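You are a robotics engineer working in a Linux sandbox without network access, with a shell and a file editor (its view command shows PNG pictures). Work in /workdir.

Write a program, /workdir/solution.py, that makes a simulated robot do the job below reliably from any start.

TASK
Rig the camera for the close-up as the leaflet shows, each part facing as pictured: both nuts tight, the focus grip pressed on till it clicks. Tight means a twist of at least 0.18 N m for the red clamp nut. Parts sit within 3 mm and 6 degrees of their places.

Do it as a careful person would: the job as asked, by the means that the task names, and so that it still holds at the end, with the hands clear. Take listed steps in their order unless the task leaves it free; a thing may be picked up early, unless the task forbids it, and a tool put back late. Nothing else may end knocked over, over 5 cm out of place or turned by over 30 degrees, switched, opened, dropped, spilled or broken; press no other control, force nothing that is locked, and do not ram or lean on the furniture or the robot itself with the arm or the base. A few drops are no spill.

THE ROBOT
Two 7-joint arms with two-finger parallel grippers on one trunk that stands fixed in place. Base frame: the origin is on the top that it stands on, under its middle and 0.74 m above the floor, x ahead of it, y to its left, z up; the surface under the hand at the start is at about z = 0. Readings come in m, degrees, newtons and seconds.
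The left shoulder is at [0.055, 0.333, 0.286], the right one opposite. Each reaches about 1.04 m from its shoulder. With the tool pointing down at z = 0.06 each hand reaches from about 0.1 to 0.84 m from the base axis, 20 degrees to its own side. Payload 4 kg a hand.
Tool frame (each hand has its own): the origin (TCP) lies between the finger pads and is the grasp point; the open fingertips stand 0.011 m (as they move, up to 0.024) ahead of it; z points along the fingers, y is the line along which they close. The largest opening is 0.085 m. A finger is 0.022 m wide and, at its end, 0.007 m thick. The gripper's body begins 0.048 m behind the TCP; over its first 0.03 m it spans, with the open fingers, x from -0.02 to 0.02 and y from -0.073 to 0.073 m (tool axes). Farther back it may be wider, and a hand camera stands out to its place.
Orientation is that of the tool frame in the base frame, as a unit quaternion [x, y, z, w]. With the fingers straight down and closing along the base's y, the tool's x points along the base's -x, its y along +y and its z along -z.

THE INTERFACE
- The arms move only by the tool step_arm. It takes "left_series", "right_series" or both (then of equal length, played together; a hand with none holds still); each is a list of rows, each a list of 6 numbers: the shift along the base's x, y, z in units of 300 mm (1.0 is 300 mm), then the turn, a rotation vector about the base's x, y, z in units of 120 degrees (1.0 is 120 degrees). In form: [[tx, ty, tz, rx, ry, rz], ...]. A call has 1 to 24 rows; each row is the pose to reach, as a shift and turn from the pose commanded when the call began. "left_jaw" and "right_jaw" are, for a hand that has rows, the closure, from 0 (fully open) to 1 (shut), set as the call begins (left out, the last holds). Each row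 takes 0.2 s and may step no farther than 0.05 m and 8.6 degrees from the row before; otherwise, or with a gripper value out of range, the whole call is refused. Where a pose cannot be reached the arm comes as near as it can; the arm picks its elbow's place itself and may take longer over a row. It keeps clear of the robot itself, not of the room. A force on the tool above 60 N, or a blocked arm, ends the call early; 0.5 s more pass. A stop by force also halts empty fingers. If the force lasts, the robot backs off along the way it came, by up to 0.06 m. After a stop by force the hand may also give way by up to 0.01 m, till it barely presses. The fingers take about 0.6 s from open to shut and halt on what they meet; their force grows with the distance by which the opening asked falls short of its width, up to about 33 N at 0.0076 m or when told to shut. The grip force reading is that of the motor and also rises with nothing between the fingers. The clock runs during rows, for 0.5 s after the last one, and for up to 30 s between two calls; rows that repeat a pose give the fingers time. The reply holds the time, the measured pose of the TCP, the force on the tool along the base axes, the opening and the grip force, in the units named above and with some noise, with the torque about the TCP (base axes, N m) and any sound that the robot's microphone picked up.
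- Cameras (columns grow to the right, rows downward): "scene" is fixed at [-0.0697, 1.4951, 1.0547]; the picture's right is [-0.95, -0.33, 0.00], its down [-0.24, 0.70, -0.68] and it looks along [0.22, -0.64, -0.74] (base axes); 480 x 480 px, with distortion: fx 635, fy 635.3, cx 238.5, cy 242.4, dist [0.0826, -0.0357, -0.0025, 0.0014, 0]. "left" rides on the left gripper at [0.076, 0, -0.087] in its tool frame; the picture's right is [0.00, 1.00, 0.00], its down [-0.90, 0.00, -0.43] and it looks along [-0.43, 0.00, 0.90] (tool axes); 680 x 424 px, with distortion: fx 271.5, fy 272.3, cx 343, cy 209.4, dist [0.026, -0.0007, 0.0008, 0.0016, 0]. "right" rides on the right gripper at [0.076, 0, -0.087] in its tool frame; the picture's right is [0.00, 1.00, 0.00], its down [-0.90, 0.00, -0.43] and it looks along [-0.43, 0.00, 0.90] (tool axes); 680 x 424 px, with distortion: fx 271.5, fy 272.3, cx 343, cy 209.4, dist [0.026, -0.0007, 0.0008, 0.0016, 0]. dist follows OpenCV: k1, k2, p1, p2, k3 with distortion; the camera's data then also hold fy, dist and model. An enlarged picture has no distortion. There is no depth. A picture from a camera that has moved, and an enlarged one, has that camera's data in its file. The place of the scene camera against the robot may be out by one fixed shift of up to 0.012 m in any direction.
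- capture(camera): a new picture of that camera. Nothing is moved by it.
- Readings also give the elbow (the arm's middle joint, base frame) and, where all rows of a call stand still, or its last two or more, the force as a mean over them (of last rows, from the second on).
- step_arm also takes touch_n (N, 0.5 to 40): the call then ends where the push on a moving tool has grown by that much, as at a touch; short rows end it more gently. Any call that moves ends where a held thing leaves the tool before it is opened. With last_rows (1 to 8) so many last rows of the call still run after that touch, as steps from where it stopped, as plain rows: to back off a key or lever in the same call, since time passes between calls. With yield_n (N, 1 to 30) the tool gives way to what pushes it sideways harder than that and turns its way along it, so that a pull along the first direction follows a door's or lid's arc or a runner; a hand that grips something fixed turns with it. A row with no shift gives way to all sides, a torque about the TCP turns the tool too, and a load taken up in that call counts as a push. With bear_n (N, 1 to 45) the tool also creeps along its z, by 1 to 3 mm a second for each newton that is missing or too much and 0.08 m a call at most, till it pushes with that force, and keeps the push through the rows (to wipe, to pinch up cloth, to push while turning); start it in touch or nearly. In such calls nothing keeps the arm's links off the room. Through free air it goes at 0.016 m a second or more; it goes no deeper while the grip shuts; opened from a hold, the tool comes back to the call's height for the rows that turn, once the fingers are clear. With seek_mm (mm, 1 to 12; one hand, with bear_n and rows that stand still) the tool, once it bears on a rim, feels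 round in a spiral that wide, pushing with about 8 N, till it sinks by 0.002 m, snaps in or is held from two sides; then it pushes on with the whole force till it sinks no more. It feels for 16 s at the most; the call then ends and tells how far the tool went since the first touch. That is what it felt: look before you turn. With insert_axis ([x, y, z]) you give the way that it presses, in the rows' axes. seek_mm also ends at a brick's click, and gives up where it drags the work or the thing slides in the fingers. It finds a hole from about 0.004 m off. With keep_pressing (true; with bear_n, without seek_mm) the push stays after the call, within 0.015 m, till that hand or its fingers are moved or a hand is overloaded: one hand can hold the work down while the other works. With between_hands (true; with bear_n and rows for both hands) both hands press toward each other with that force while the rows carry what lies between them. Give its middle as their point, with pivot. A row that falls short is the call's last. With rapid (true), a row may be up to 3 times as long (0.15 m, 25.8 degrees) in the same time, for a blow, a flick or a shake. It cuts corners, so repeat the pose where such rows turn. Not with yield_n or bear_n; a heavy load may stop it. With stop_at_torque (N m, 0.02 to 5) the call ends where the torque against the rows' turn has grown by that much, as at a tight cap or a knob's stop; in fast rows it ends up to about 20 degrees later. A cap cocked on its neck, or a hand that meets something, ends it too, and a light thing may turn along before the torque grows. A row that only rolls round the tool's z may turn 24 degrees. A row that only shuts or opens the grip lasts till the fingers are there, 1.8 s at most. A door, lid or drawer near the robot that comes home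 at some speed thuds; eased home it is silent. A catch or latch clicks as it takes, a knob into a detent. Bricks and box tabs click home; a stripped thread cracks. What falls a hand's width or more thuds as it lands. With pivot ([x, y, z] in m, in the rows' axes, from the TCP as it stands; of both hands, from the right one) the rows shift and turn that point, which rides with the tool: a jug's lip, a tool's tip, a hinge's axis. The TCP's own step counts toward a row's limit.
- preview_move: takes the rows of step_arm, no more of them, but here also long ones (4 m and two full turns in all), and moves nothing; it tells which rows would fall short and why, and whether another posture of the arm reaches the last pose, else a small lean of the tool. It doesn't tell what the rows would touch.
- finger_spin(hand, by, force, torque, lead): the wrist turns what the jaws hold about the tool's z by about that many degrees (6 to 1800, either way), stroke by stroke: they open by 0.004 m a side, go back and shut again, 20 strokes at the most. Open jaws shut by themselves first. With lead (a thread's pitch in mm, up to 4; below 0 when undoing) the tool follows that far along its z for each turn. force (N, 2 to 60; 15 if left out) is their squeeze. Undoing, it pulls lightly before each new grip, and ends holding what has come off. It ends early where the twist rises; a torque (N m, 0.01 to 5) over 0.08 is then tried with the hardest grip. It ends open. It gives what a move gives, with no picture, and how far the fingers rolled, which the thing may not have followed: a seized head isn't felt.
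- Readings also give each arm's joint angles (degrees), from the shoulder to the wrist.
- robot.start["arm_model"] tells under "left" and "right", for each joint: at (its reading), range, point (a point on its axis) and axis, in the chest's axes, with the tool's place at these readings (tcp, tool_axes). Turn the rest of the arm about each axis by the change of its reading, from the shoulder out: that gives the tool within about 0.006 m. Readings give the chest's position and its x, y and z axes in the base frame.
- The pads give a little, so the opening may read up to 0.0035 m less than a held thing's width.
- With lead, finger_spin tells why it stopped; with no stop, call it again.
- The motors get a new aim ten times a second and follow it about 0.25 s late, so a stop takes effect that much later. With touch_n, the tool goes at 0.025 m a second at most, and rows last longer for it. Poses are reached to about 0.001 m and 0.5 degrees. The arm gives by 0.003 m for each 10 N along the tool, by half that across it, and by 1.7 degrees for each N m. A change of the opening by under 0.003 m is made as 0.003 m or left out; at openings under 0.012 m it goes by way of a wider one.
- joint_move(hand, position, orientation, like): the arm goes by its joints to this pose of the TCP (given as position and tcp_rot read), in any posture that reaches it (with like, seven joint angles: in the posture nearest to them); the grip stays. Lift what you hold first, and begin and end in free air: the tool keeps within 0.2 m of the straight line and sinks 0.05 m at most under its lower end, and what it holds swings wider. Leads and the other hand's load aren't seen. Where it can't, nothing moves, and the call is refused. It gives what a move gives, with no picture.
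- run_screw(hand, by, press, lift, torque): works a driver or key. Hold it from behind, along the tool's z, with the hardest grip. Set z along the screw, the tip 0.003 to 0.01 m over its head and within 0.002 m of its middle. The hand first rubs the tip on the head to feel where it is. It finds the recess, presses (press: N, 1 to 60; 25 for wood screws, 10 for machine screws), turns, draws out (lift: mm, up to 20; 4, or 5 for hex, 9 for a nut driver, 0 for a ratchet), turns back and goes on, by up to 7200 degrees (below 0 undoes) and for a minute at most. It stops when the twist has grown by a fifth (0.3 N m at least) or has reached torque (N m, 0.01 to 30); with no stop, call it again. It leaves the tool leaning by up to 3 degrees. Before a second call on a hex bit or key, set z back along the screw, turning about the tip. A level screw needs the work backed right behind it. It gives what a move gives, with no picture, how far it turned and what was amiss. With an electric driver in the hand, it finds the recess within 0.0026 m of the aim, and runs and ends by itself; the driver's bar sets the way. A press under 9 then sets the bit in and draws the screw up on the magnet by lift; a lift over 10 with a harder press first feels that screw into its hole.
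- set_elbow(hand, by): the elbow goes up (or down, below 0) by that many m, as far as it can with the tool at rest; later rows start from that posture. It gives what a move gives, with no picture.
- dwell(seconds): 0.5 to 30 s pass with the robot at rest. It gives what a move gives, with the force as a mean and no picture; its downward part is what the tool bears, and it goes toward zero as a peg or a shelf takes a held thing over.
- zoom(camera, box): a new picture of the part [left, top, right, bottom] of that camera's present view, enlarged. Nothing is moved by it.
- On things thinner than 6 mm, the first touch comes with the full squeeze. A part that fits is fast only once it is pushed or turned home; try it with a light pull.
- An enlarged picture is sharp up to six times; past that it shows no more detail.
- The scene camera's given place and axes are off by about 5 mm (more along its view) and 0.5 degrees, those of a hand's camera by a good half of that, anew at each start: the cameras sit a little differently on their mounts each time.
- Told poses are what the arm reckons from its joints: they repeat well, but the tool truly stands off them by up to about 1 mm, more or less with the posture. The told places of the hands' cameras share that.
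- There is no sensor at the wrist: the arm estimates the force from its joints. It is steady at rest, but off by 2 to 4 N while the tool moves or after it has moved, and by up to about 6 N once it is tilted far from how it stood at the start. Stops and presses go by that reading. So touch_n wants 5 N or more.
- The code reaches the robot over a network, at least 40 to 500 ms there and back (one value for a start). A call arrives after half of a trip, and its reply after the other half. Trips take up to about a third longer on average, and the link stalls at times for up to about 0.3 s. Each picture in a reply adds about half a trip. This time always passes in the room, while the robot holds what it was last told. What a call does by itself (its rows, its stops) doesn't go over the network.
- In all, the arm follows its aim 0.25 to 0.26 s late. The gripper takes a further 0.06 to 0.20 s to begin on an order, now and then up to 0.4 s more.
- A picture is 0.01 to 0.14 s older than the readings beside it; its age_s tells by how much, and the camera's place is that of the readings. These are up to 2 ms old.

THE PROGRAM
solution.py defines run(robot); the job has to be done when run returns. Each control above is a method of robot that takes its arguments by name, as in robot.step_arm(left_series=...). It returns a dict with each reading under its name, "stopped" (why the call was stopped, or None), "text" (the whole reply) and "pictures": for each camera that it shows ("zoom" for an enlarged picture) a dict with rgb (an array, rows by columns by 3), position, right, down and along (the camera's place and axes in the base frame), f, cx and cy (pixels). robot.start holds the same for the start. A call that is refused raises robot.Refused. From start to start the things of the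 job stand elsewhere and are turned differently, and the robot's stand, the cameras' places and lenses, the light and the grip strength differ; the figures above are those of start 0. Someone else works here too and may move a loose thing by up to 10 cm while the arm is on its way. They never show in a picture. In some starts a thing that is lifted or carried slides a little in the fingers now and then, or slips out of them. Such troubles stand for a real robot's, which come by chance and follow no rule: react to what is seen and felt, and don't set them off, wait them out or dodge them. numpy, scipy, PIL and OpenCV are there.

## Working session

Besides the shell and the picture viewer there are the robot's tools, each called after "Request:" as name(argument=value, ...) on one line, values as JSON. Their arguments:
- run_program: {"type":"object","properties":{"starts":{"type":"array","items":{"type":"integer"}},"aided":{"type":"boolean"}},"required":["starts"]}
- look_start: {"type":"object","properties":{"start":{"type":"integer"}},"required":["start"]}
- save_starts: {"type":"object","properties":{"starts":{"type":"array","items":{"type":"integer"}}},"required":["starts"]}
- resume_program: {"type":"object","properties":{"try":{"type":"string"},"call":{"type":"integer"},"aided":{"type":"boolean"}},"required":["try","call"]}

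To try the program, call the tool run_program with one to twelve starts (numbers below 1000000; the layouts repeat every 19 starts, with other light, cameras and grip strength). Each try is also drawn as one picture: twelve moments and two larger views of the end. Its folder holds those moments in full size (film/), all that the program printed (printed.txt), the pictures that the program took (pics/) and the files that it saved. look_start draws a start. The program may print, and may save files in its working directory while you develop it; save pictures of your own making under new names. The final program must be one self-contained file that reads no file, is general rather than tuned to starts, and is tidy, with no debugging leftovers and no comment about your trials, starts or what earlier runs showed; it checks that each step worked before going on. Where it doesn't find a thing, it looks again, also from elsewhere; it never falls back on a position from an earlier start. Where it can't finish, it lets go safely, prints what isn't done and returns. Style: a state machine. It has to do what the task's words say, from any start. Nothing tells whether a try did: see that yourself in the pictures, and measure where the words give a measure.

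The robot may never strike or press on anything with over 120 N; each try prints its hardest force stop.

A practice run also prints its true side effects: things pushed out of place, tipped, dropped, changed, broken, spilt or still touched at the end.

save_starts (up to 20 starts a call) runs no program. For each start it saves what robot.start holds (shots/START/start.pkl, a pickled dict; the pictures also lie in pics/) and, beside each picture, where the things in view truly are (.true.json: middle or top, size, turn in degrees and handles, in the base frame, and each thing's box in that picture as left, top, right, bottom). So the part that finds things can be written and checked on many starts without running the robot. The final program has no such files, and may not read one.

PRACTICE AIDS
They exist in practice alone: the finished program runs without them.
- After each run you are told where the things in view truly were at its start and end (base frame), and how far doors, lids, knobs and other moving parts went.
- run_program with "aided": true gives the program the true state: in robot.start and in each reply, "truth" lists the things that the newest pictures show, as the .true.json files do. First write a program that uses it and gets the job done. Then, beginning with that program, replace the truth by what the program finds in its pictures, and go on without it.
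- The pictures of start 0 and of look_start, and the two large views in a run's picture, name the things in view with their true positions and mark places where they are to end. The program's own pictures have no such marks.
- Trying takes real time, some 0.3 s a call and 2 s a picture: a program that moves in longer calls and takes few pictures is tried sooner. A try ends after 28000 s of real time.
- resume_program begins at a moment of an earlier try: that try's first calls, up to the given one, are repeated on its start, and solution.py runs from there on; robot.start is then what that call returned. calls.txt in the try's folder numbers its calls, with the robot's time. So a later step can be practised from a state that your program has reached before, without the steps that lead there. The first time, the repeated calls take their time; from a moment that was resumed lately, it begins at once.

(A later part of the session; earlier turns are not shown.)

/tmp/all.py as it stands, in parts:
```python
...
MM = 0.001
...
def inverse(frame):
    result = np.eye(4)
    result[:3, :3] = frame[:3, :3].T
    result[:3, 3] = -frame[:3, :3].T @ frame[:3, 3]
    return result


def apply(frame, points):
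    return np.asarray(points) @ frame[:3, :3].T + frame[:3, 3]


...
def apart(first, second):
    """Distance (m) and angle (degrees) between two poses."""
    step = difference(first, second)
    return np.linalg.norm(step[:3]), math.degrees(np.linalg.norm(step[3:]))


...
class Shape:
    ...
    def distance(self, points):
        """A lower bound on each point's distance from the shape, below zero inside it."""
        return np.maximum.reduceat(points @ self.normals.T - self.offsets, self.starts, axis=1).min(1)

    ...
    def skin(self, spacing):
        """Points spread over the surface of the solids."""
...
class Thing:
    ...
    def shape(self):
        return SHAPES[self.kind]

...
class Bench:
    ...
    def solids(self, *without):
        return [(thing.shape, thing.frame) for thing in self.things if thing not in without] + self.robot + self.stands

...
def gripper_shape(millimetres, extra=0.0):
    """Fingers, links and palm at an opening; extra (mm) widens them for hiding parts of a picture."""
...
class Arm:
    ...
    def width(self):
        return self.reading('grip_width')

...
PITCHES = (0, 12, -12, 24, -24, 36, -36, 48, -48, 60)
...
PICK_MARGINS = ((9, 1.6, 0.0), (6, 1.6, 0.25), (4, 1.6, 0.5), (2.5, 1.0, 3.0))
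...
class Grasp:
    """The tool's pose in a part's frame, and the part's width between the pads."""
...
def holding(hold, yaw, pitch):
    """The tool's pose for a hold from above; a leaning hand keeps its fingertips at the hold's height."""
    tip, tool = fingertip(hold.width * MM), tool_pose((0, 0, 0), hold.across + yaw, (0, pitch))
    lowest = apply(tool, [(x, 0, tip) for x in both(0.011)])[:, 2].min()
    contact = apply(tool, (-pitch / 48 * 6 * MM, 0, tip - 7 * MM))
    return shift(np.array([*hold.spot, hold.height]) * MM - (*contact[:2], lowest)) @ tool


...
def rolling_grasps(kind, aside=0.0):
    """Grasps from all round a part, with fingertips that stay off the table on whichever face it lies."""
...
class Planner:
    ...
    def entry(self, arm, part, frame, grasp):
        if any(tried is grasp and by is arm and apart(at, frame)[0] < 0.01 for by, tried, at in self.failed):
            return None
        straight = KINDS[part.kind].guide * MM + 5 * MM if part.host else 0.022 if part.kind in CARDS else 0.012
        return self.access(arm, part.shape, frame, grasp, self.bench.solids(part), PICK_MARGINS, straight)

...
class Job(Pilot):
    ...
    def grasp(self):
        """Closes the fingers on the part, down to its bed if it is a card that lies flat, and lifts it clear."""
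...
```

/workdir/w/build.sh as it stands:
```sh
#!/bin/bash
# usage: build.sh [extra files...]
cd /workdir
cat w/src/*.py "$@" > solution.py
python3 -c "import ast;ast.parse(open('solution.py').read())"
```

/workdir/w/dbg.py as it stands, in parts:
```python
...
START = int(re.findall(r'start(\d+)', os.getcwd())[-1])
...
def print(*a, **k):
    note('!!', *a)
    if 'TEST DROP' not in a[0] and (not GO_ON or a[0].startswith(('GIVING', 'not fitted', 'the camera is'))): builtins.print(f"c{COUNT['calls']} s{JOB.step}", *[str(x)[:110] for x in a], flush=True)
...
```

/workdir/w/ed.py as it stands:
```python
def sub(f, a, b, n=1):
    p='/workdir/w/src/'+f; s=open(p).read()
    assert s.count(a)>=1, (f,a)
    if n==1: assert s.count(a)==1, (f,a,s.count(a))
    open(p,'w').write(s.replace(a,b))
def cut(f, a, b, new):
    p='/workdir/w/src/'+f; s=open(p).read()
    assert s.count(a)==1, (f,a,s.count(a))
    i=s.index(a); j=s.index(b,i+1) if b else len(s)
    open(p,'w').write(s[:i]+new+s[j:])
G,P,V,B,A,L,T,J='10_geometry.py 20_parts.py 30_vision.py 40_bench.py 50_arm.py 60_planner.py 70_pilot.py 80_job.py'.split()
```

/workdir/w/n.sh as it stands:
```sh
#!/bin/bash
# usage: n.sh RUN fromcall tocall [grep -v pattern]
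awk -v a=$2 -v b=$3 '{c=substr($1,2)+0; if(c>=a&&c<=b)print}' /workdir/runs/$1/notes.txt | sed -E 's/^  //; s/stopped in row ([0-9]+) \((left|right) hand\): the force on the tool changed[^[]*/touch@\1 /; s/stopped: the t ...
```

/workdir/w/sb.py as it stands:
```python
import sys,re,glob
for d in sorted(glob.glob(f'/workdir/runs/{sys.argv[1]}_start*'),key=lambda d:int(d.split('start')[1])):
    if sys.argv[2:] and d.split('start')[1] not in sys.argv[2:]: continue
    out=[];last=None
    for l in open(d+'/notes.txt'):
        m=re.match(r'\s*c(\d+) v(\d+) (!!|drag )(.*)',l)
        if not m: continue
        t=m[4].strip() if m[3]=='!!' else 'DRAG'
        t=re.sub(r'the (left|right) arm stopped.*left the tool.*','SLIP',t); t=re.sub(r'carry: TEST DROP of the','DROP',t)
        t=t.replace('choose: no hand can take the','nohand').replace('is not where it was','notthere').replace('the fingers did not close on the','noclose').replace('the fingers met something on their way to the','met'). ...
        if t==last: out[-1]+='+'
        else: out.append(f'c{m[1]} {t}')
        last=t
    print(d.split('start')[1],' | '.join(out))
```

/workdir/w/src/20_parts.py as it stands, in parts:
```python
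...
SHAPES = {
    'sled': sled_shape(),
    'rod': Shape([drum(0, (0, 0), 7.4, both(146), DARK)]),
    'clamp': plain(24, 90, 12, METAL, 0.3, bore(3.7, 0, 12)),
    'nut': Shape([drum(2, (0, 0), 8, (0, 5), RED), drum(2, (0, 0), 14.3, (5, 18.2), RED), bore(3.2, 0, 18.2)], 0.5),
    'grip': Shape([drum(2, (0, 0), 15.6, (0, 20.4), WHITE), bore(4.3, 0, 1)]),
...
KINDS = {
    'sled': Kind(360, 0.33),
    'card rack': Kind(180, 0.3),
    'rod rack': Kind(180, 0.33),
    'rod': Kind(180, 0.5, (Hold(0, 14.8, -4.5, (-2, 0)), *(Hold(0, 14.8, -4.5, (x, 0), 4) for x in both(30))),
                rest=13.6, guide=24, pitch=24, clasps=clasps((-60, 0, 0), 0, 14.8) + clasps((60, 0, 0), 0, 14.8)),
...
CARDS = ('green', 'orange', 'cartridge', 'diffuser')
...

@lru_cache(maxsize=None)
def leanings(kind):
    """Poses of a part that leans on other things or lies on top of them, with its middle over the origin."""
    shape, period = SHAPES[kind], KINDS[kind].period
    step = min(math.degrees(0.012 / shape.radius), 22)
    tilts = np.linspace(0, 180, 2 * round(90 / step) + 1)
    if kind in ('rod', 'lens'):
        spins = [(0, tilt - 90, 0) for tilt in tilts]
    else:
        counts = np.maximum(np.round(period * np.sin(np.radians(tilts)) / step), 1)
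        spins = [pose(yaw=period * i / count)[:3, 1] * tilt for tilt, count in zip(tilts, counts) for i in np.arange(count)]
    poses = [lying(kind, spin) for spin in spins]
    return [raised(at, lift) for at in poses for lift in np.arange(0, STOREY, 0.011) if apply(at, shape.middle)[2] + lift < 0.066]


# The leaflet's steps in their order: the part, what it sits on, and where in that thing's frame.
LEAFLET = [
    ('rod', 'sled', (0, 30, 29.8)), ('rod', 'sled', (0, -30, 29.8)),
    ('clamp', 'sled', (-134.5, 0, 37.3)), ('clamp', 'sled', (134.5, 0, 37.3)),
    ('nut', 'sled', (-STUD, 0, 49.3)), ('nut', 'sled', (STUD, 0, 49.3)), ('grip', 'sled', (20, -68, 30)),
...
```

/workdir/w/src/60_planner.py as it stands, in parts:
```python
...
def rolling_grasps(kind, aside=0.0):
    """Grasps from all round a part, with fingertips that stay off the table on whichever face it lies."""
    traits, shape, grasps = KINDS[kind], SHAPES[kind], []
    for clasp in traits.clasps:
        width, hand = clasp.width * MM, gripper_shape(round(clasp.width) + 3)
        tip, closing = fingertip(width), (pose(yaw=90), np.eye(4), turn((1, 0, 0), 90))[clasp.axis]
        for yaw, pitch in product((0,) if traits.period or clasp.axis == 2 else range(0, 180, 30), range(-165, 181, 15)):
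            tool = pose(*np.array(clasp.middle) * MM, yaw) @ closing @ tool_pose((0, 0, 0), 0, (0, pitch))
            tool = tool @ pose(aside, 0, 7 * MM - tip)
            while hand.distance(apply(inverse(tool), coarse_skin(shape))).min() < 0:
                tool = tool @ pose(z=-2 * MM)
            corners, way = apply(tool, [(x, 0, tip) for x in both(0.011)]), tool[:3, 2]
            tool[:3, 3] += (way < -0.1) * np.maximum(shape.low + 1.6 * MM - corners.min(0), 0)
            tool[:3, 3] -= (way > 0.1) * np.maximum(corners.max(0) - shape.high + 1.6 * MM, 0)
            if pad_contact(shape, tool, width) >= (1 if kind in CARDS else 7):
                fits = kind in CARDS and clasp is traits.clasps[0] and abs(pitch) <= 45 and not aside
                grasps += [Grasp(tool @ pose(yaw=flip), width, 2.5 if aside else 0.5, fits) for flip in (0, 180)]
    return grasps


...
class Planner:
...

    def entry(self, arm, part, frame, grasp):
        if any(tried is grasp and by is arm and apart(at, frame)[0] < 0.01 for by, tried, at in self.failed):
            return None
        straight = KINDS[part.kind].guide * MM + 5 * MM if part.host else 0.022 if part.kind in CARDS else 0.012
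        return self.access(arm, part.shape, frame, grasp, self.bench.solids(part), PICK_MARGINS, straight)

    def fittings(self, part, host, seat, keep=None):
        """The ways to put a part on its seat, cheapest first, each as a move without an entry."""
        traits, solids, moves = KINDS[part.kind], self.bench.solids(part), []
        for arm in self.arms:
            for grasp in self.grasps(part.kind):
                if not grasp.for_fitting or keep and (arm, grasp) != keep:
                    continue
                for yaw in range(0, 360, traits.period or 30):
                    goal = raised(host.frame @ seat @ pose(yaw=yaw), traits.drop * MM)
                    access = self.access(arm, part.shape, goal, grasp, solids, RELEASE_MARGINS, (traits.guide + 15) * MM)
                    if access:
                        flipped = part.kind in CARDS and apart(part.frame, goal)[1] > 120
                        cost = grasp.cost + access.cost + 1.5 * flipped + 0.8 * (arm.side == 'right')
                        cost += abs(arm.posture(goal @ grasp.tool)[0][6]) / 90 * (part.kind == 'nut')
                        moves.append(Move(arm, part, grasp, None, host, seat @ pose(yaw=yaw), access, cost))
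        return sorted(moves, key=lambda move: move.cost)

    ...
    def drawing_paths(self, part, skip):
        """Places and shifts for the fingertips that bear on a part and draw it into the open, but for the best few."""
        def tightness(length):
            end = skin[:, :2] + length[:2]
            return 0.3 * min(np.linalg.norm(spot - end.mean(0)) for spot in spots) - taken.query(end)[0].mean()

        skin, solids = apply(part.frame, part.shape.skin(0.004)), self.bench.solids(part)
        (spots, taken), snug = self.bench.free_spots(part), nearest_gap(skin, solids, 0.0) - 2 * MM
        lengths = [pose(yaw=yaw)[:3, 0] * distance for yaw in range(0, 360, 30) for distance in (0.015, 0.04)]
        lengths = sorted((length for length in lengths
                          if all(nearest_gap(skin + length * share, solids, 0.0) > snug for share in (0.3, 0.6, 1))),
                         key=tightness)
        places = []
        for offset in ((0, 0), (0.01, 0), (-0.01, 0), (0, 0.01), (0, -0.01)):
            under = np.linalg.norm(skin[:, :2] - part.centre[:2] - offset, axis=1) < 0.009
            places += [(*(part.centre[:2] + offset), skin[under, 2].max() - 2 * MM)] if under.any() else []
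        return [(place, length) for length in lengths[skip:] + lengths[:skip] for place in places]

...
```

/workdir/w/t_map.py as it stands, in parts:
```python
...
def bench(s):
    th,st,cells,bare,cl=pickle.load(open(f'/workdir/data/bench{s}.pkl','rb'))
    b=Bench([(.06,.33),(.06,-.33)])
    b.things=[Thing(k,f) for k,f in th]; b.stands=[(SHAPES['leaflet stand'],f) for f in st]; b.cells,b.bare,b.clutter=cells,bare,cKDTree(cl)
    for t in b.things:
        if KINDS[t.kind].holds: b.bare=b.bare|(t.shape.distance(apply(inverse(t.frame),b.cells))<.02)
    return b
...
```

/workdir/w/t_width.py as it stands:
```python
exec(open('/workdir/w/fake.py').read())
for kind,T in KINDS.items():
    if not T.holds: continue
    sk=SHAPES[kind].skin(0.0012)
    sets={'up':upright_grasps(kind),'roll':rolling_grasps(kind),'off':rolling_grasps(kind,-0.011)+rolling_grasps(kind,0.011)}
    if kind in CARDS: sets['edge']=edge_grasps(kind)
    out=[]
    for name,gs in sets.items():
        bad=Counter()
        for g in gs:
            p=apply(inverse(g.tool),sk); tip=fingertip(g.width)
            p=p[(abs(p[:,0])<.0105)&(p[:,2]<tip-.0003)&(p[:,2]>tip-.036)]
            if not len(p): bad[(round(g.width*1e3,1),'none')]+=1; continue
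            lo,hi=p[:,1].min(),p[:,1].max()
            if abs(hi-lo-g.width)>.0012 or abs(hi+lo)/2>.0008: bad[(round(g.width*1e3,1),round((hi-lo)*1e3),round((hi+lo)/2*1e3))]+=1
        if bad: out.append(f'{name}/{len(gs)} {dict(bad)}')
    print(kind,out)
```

```bash
cd /workdir && cat > /tmp/e.py <<'EOF'
exec(open('/workdir/w/ed.py').read())
cut(L,"@lru_cache(maxsize=None)\ndef upright_grasps","@lru_cache(maxsize=None)\ndef edge_grasps",'''@lru_cache(maxsize=None)
def skin_of(shape, spacing=0.012):
    return shape.skin(spacing)


def is_in_the_way(shape, tool, width):
    """Whether some of the part keeps the fingers from closing to about this width."""
    return gripper_shape(round(width / MM) + 3).distance(apply(inverse(tool), skin_of(shape, 0.004))).min() < 0


@lru_cache(maxsize=None)
def upright_grasps(kind):
    traits = KINDS[kind]
    grasps = [Grasp(holding(hold, yaw, pitch), hold.width * MM, hold.cost, abs(pitch) <= traits.pitch)
              for hold, yaw, pitch in product(traits.holds, range(0, 360, 180 if traits.period else 30), PITCHES)]
    return [grasp for grasp in grasps if not is_in_the_way(SHAPES[kind], grasp.tool, grasp.width)]


''')
sub(L,'''@lru_cache(maxsize=None)
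def coarse_skin(shape):
    return shape.skin(0.012)


''','')
sub(L,"width, hand = clasp.width * MM, gripper_shape(round(clasp.width) + 3)","width = clasp.width * MM")
sub(L,"while hand.distance(apply(inverse(tool), coarse_skin(shape))).min() < 0:","while is_in_the_way(shape, tool, width):")
sub(L,"coarse_skin(","skin_of(",0)
sub(L,"part.shape.skin(0.004)","skin_of(part.shape, 0.004)")
cut(L,"    def entry(self","    def fittings",'''    def entry(self, arm, part, frame, grasp):
        """The access to a part at this pose; a grasp that has failed there is left out, and its like cost more."""
        tries = [(by, tried) for by, tried, at in self.failed if apart(at, frame)[0] < 0.02]
        if (arm, grasp) in tries:
            return None
        straight = KINDS[part.kind].guide * MM + 5 * MM if part.host else 0.022 if part.kind in CARDS else 0.012
        access = self.access(arm, part.shape, frame, grasp, self.bench.solids(part), PICK_MARGINS, straight)
        return access and replace(access, cost=access.cost + sum(tried.width == grasp.width for _, tried in tries))

''')
EOF
cp -r w/src w/src_v6; cat > /tmp/c.py <<'EOF'
exec(open('/workdir/w/fake.py').read())
t=time.time()
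print({k:(len(upright_grasps(k)),len(rolling_grasps(k))) for k,T in KINDS.items() if T.holds},time.time()-t)
EOF
python3 /tmp/c.py; python3 /tmp/e.py; sed -i 's/coarse_skin/skin_of/g' w/t_*.py; python3 /tmp/c.py;  python3 w/t_width.py | grep -v '\[\]' | cut -c1-300; grep -n coarse_skin w/src/*.py
```

```text
{'rod': (60, 88), 'camera': (60, 130), 'hood': (60, 144), 'lens': (20, 96), 'bar': (40, 96), 'floodlight': (40, 176), 'battery': (40, 144), 'microphone': (20, 220), 'monitor': (40, 144), 'clamp': (80, 48), 'grip': (120, 336), 'nut': (120, 336), 'green': (40, 96), 'orange': (40, 96), 'cartridge': (40, 144), 'diffuser': (40, 144)} 0.3832871913909912
{'rod': (60, 88), 'camera': (56, 128), 'hood': (54, 144), 'lens': (20, 96), 'bar': (40, 96), 'floodlight': (34, 176), 'battery': (40, 144), 'microphone': (20, 218), 'monitor': (40, 144), 'clamp': (80, 48), 'grip': (120, 336), 'nut': (120, 336), 'green': (40, 96), 'orange': (40, 96), 'cartridge': (40, 144), 'diffuser': (40, 144)} 1.9743664264678955
camera ['roll/128 {(70.0, 81, -6): 3, (70.0, 81, 6): 3, (71.8, 79, 3): 2, (71.8, 79, -3): 2, (71.8, 80, 4): 2, (71.8, 80, -4): 2}', 'off/256 {(70.0, 81, -6): 2, (70.0, 81, 6): 2, (71.8, 79, 3): 6, (71.8, 79, -3): 6, (71.8, 80, 4): 4, (71.8, 80, -4): 4}']
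lens ['roll/96 {(48.0, 50, 0): 4}', 'off/192 {(48.0, 50, 0): 12}']
microphone ['roll/218 {(24.2, 41, -8): 1, (24.2, 41, 8): 1}', 'off/420 {(24.2, 64, -2): 6, (24.2, 64, 2): 6}']
```

```bash
cd /workdir && cat > /tmp/c.py <<'EOF'
exec(open('/workdir/w/fake.py').read())
for k in ('camera','hood','floodlight'):
    print(k,[(h.width,h.height,y,p,round(gripper_shape(round(h.width)+3).distance(apply(inverse(holding(h,y,p)),skin_of(SHAPES[k],.004))).min()*1e3,1)) for h in KINDS[k].holds for y in (0,180) for p in PITCHES if is_in_the_way(SHAPES[k],holding(h,y,p),h.width*MM)])
EOF
python3 /tmp/c.py; grep -h "== t=.* \(hood\|camera\) " runs/026_*/notes.txt | awk '{print $7,$9,$12}' | sort | uniq -c; python3 w/sb.py 026
```

```text
camera [(58, 42, 0, 48, np.float64(-0.2)), (58, 42, 0, 60, np.float64(-0.7)), (58, 42, 180, -48, np.float64(-0.2)), (58, 42, 180, 60, np.float64(-0.2))]
hood [(48, 45, 0, 48, np.float64(-0.4)), (48, 45, 0, -48, np.float64(-0.4)), (48, 45, 0, 60, np.float64(-0.7)), (48, 45, 180, 48, np.float64(-0.4)), (48, 45, 180, -48, np.float64(-0.4)), (48, 45, 180, 60, np.float64(-0.7))]
floodlight [(28, 26, 0, 48, np.float64(-0.9)), (28, 26, 0, -48, np.float64(-0.8)), (28, 26, 0, 60, np.float64(-3.6)), (28, 26, 180, 48, np.float64(-0.8)), (28, 26, 180, -48, np.float64(-0.9)), (28, 26, 180, 60, np.float64(-3.6))]
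      7 camera l12/12 w58
      6 camera l24/24 w58
      2 camera l36/36 w58
      2 hood l0/0 w76
      1 hood l11/12 w48
     11 hood l12/12 w48
      1 hood l42/48 w76
61 c265 carry: SLIP | c459 SLIP | c553 noclose floodlight+++++++++++ | c676 not fitted: floodlight, monitor, diffuser
62 c612 the camera is rigged
63 c279 no hand can take grip [153.5 103.3 10.2] 0.0000 | c287 no hand can take grip [154.3 104.1 10.3] 0.0018 | c294 no hand can take grip [154.2 104.1 10.5] 0.0031 | c298 DRAG | c444 carry: SLIP | c685 the camera is rigged
64 c64 no hand can take rod [507.6 161. 12.1] 0.0009 | c521 SLIP | c609 the camera is rigged
65 c64 no hand can take rod [505.8 160.8 13.4] 0.0000 | c594 the camera is rigged
66 c417 SLIP | c627 the camera is rigged
67 c64 no hand can take rod [505.8 161. 13.5] 0.0001 | c209 SLIP | c599 the camera is rigged
68 c206 no hand can take nut [83.2 12.2 9.1] 0.0000 | c370 carry: SLIP | c436 SLIP | c746 the camera is rigged
69 c325 lens notthere | c598 the camera is rigged
70 c627 the camera is rigged
71 c296 met camera | c575 the camera is rigged
72 c592 the camera is rigged
```

```bash
cd /workdir && for s in 64 65; do sed -n 1,16p runs/026_start$s/notes.txt | cut -c1-170; echo; done; w/n.sh 026_start63 270 330 'load|sled|appraise' | cut -c1-170
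```

```text
  c41 v16 calibrated left sled [ 1.3 -2.2 -2.6 1.2 5.1 -0.8] [368.9 160.3 -0. ] -89.885
  c41 v16 == t=81 step 0 rod left l0/0 tilt 0/0 w15 open 33/23 cost 0.2 
  c45 v18 inspect [e0.91 c0.94 x1.9 s0.83] [e0.85 c0.98 x0.9 s0.75] (0.0003 0.0644) [451.8 160.2 13.2] 0.0070
  c48 v18 gripped None 0.0148 36.200 [ 0.1 -0.5 0.2 3. 0. -2.4]
  c49 v19 in hand [e0.83 c0.99 x0.5 s0.69] [-0. 0.4 0. ] [-0. -0. -0.1]
  c52 v20 load [e0.91 c0.98 x0.5 s0.74] 0.894 [0. 0.1 0.1] [-0. 0. -0.]
  c53 v21 sled 0.782 [-0.1 0.2 0.1 -0. 0.1 -0.2]
  c56 v22 load [e0.97 c0.99 x0.5 s0.81] 0.969 [-0. 0.1 0.1] [-0. -0. -0.1]
  c56 v22 sled 0.794 [ 0.1 0.1 0. 0.2 -0.2 -0. ]
  c58 v22 inserted 0 None [-0.1 0.1 0.1 -2.8 0.2 2.4] [-0.9, -1.3, 0.1]
  c59 v23 load [e1.00 c0.98 x0.5 s0.82] 0.989 [0. 0.1 0.1] [-0. 0.1 -0.1]
  c59 v23 settle 0.770
  c64 v25 sled 0.707 [ 0.3 -0.2 -0.2 -0.2 0.9 -1.3]
  c64 v25 appraise [e0.77 c0.96 x1.9 s0.71] [ 0.2 -0.2 0.6] [e0.81 c0.96 x1.9 s0.74] [ 2.2 -0.1 0.9] 1.327
  c64 v25 !! no hand can take the rod [507.6 161. 12.1] 0.0009
  c71 v28 inspect [e0.75 c0.91 x2.9 s0.68] [e0.84 c0.92 x1.0 s0.72] (0.0104 0.847) [497.2 160.5 13.5] 0.0071

  c41 v16 calibrated left sled [ 0.7 1.3 -2.5 3.3 -1.3 -2.8] [370. 160.4 -0. ] -89.859
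  c41 v16 == t=80 step 0 rod left l0/0 tilt 0/0 w15 open 33/23 cost 0.2 
  c45 v18 inspect [e0.94 c0.91 x1.9 s0.84] [e0.88 c0.96 x0.9 s0.76] (0.0006 0.0359) [453. 160.6 13.1] 0.0048
  c48 v18 gripped None 0.0148 25.400 [-0.9 -0.6 -0.4 0.1 0. -0.3]
  c49 v19 in hand [e0.89 c0.98 x0.5 s0.73] [0. 0.2 0. ] [-0. -0. -0.1]
  c52 v20 load [e0.91 c0.98 x0.5 s0.74] 0.896 [-0. 0.1 0.1] [-0. -0.1 -0. ]
  c53 v21 sled 0.821 [-0.2 -0.1 -0.1 0.1 -0.2 0.2]
  c56 v22 load [e0.98 c1.00 x0.5 s0.81] 0.975 [-0. 0.1 0.1] [-0. -0.1 -0.1]
  c56 v22 sled 0.851 [-0. 0. -0.1 0.2 -0.3 0.5]
  c58 v22 inserted 0 None [-0.2 0.3 -0.2 -1.7 -0.6 -2.2] [-1.2, 0.4, 0.4]
  c59 v23 load [e0.99 c1.00 x0.5 s0.82] 0.990 [0. 0.1 0.1] [-0. 0. -0.1]
  c59 v23 settle 0.240
  c64 v25 sled 0.745 [ 0.1 0.1 -0.3 -0.2 0.4 -0.8]
  c64 v25 appraise [e0.87 c0.95 x1.9 s0.80] [-0.3 0.1 -0.1] [e0.91 c0.95 x1.9 s0.83] [-1.8 0.2 0.1] 1.169
  c64 v25 !! no hand can take the rod [505.8 160.8 13.4] 0.0000
  c71 v28 inspect [e0.86 c0.90 x2.9 s0.78] [e0.87 c0.90 x1.0 s0.73] (0.0078 3.198) [497.9 160.4 13.3] 0.0017

c270 v83 spin [-0.2 0.5 -1.5] fingers rolled: 720.0 | strokes: 5
c273 v83 spin [-0.2 1.5 -1.1] fingers rolled: 140.0 | strokes: 3 | TWIST
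c276 v83 spin [0 0.1 0.1] fingers rolled: 2.0 | strokes: 2 | TWIST
c279 v84 !! no hand can take the grip [153.5 103.3 10.2] 0.0000
c287 v87 inspect [e0.79 c0.76 x3.0 s0.64] [e0.75 c0.83 x1.0 s0.60] (0.0011 4.050) [154.3 104.1 0.1] 0.0018
c287 v87 !! no hand can take the grip [154.3 104.1 10.3] 0.0018
c294 v90 inspect [e0.80 c0.78 x3.0 s0.65] [e0.81 c0.68 x1.0 s0.57] (0.0001 0.929) [154.2 104.1 0.3] 0.0031
c294 v90 !! no hand can take the grip [154.2 104.1 10.5] 0.0031
c298 v90 drag right [154.2 104.1 43.6] [-13 -7.5 0] 0.0000 it touched something [-0.5 0 2.6] [2.0, 0.3, 3.4]
c299 v90 dragged [-11.6 -5.6 2.4] [6.8, 1.2, 7.7]
c306 v93 looked round [] [('grip', array([141.3, 97.2, 10.2]), 8.206448127682214e-05)]
c318 v96 == t=1018 step 6 grip right l0/0 tilt 0/0 w31 open 49/39 cost 0.8 
c322 v98 inspect [e0.92 c0.68 x2.0 s0.68] [e0.92 c0.66 x1.0 s0.64] (0.0004 0.473) [141.7 97.1 0.1] 0.0027
c325 v98 gripped None 0.0320 40.700 [0.6 -0.1 0.2 0 0 0.3]
c326 v99 in hand [e0.89 c0.46 x1.0 s0.50] [0.3 -0.5 0.2] [-0.1 0.1 0]
```

View /workdir/runs/026_start68/film.png

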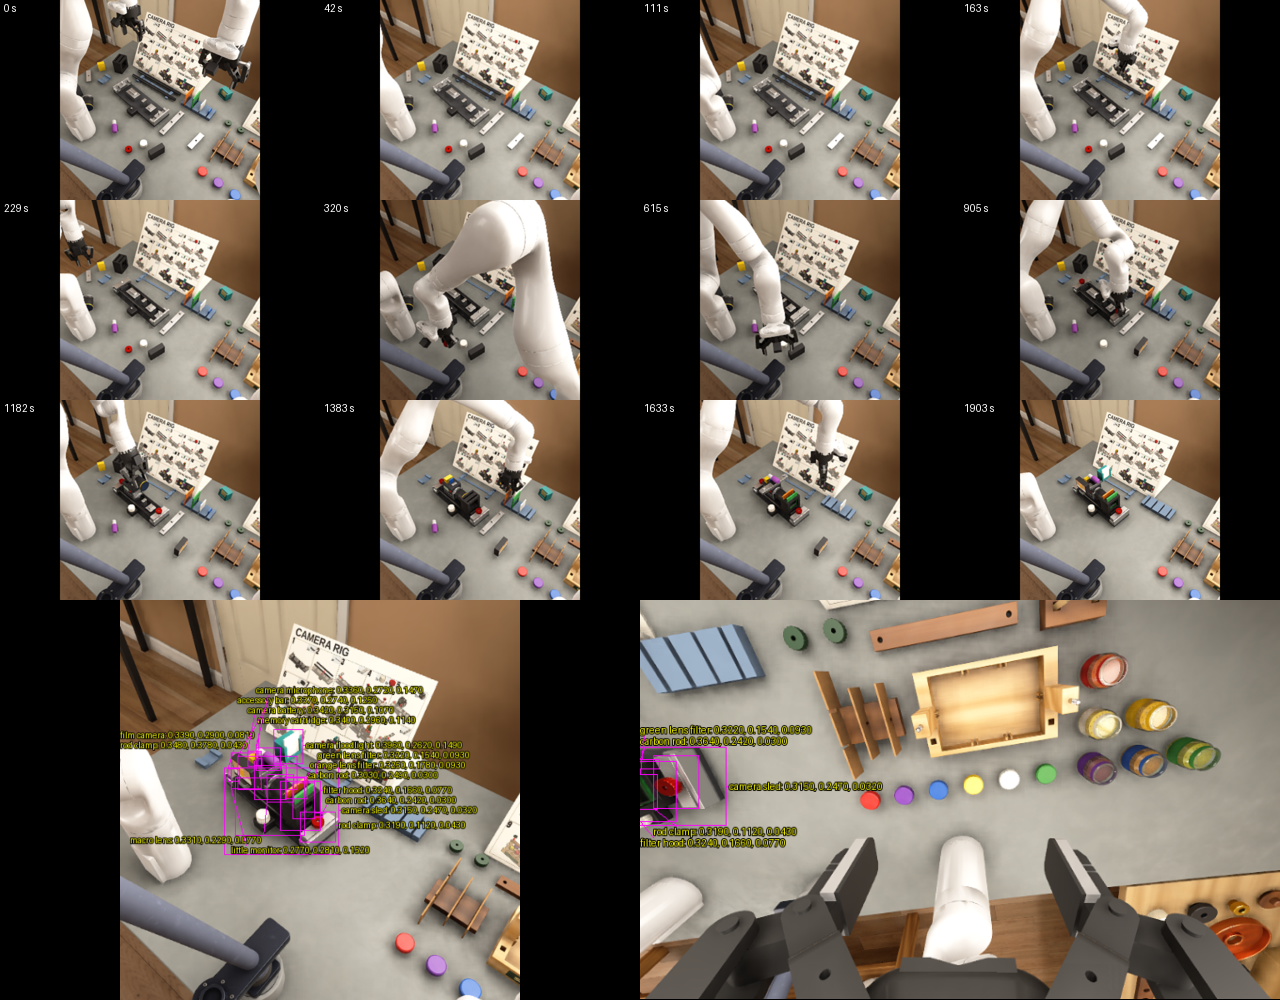

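```bash
cd /workdir && ls runs/026_start68 runs/026_start68/film | head -40; grep -h "appraise\|settle\|inserted [1-9]" runs/026_*/notes.txt | grep "inserted" | awk '{print $3,$4}' | sort | uniq -c; grep -h "pressed" runs/026_*/notes.txt | cut -c1-150
```

```text
runs/026_start68:
calls.txt
film
film.png
log.txt
my
notes.txt
pics
printed.txt
solution.py

runs/026_start68/film:
00_0s.png
01_42s.png
02_111s.png
03_163s.png
04_229s.png
05_320s.png
06_615s.png
07_905s.png
08_1182s.png
09_1383s.png
10_1633s.png
11_1903s.png
     11 inserted 1
      6 inserted 2
      2 inserted 3
      1 inserted 4
  c253 v81 pressed it touched something [ 0.2 -0.2 0.6 0. 0. -3.9] [-1.6, -0.7, 2.0]  snap
  c277 v85 pressed it touched something [-0.1 -0.1 0.7 0. 0. -0.2] [1.4, 0.7, 2.3]  snap
  c342 v104 pressed None [-0.3 0.5 0.4 2.8 -0. -7.9] [0.7, -4.3, 23.6]  snap
  c277 v86 pressed it touched something [ 0.5 -0.7 0.9 2.8 -0. 3.2] [-0.9, 1.0, 3.0]  snap
  c308 v93 pressed None [-0.3 0.5 0.8 -4.2 -1.4 -0.7] [-3.9, -12.3, 32.4]  snap
  c251 v79 pressed it touched something [ 0.1 0.5 1. 0. 0. -4.2] [-2.1, -0.3, 1.2]  snap
  c320 v99 pressed None [-0.3 0.5 1.2 0. 0. 3.1] [-4.8, -9.3, 29.9]  snap
  c332 v103 pressed None [-0.1 0.5 -0.9 1.3 -1.5 7.9] [-3.1, -7.2, 23.8]  snap
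  c292 v89 pressed None [-0.4 0.6 0.8 2.8 0. -2.8] [-3.7, -8.8, 30.3]  snap
  c304 v93 pressed it touched something [ 1. 0.2 1.4 -2.8 -2.8 0.6] [2.5, 2.1, 1.8]  snap
  c288 v87 pressed it touched something [ 0.2 -0.5 0.9 0. -2.8 -3. ] [-1.2, -0.7, 2.2]  snap
  c312 v96 pressed it touched something [ 1.6 -0.2 0.3 2.8 -2.9 -2. ] [1.2, -0.2, 2.3]  snap
```

```bash
cd /workdir && cat > /tmp/cfg.py <<'EOF'
GO_ON=True
_r=np.random.default_rng(START)
if START%4==0:
    STEPS={START:list(range(9))}; _w=np.array([.6,.6,1,1,1,1,1.2,1,1]+[0]*10)
else:
    STEPS={START:list(range(7,19))}; _w=np.array([0]*7+[.5,.7,2.5,1,.7,1.6,1.6,1,1,1,1,2.5])
DROPS={START:{int(s):int(_r.choice([0,0,0,1,2,4,6])) for s in _r.choice(19,5,replace=False,p=_w/_w.sum())}}
EOF
w/build.sh w/dbg.py /tmp/cfg.py
```

```text
(no output)
```

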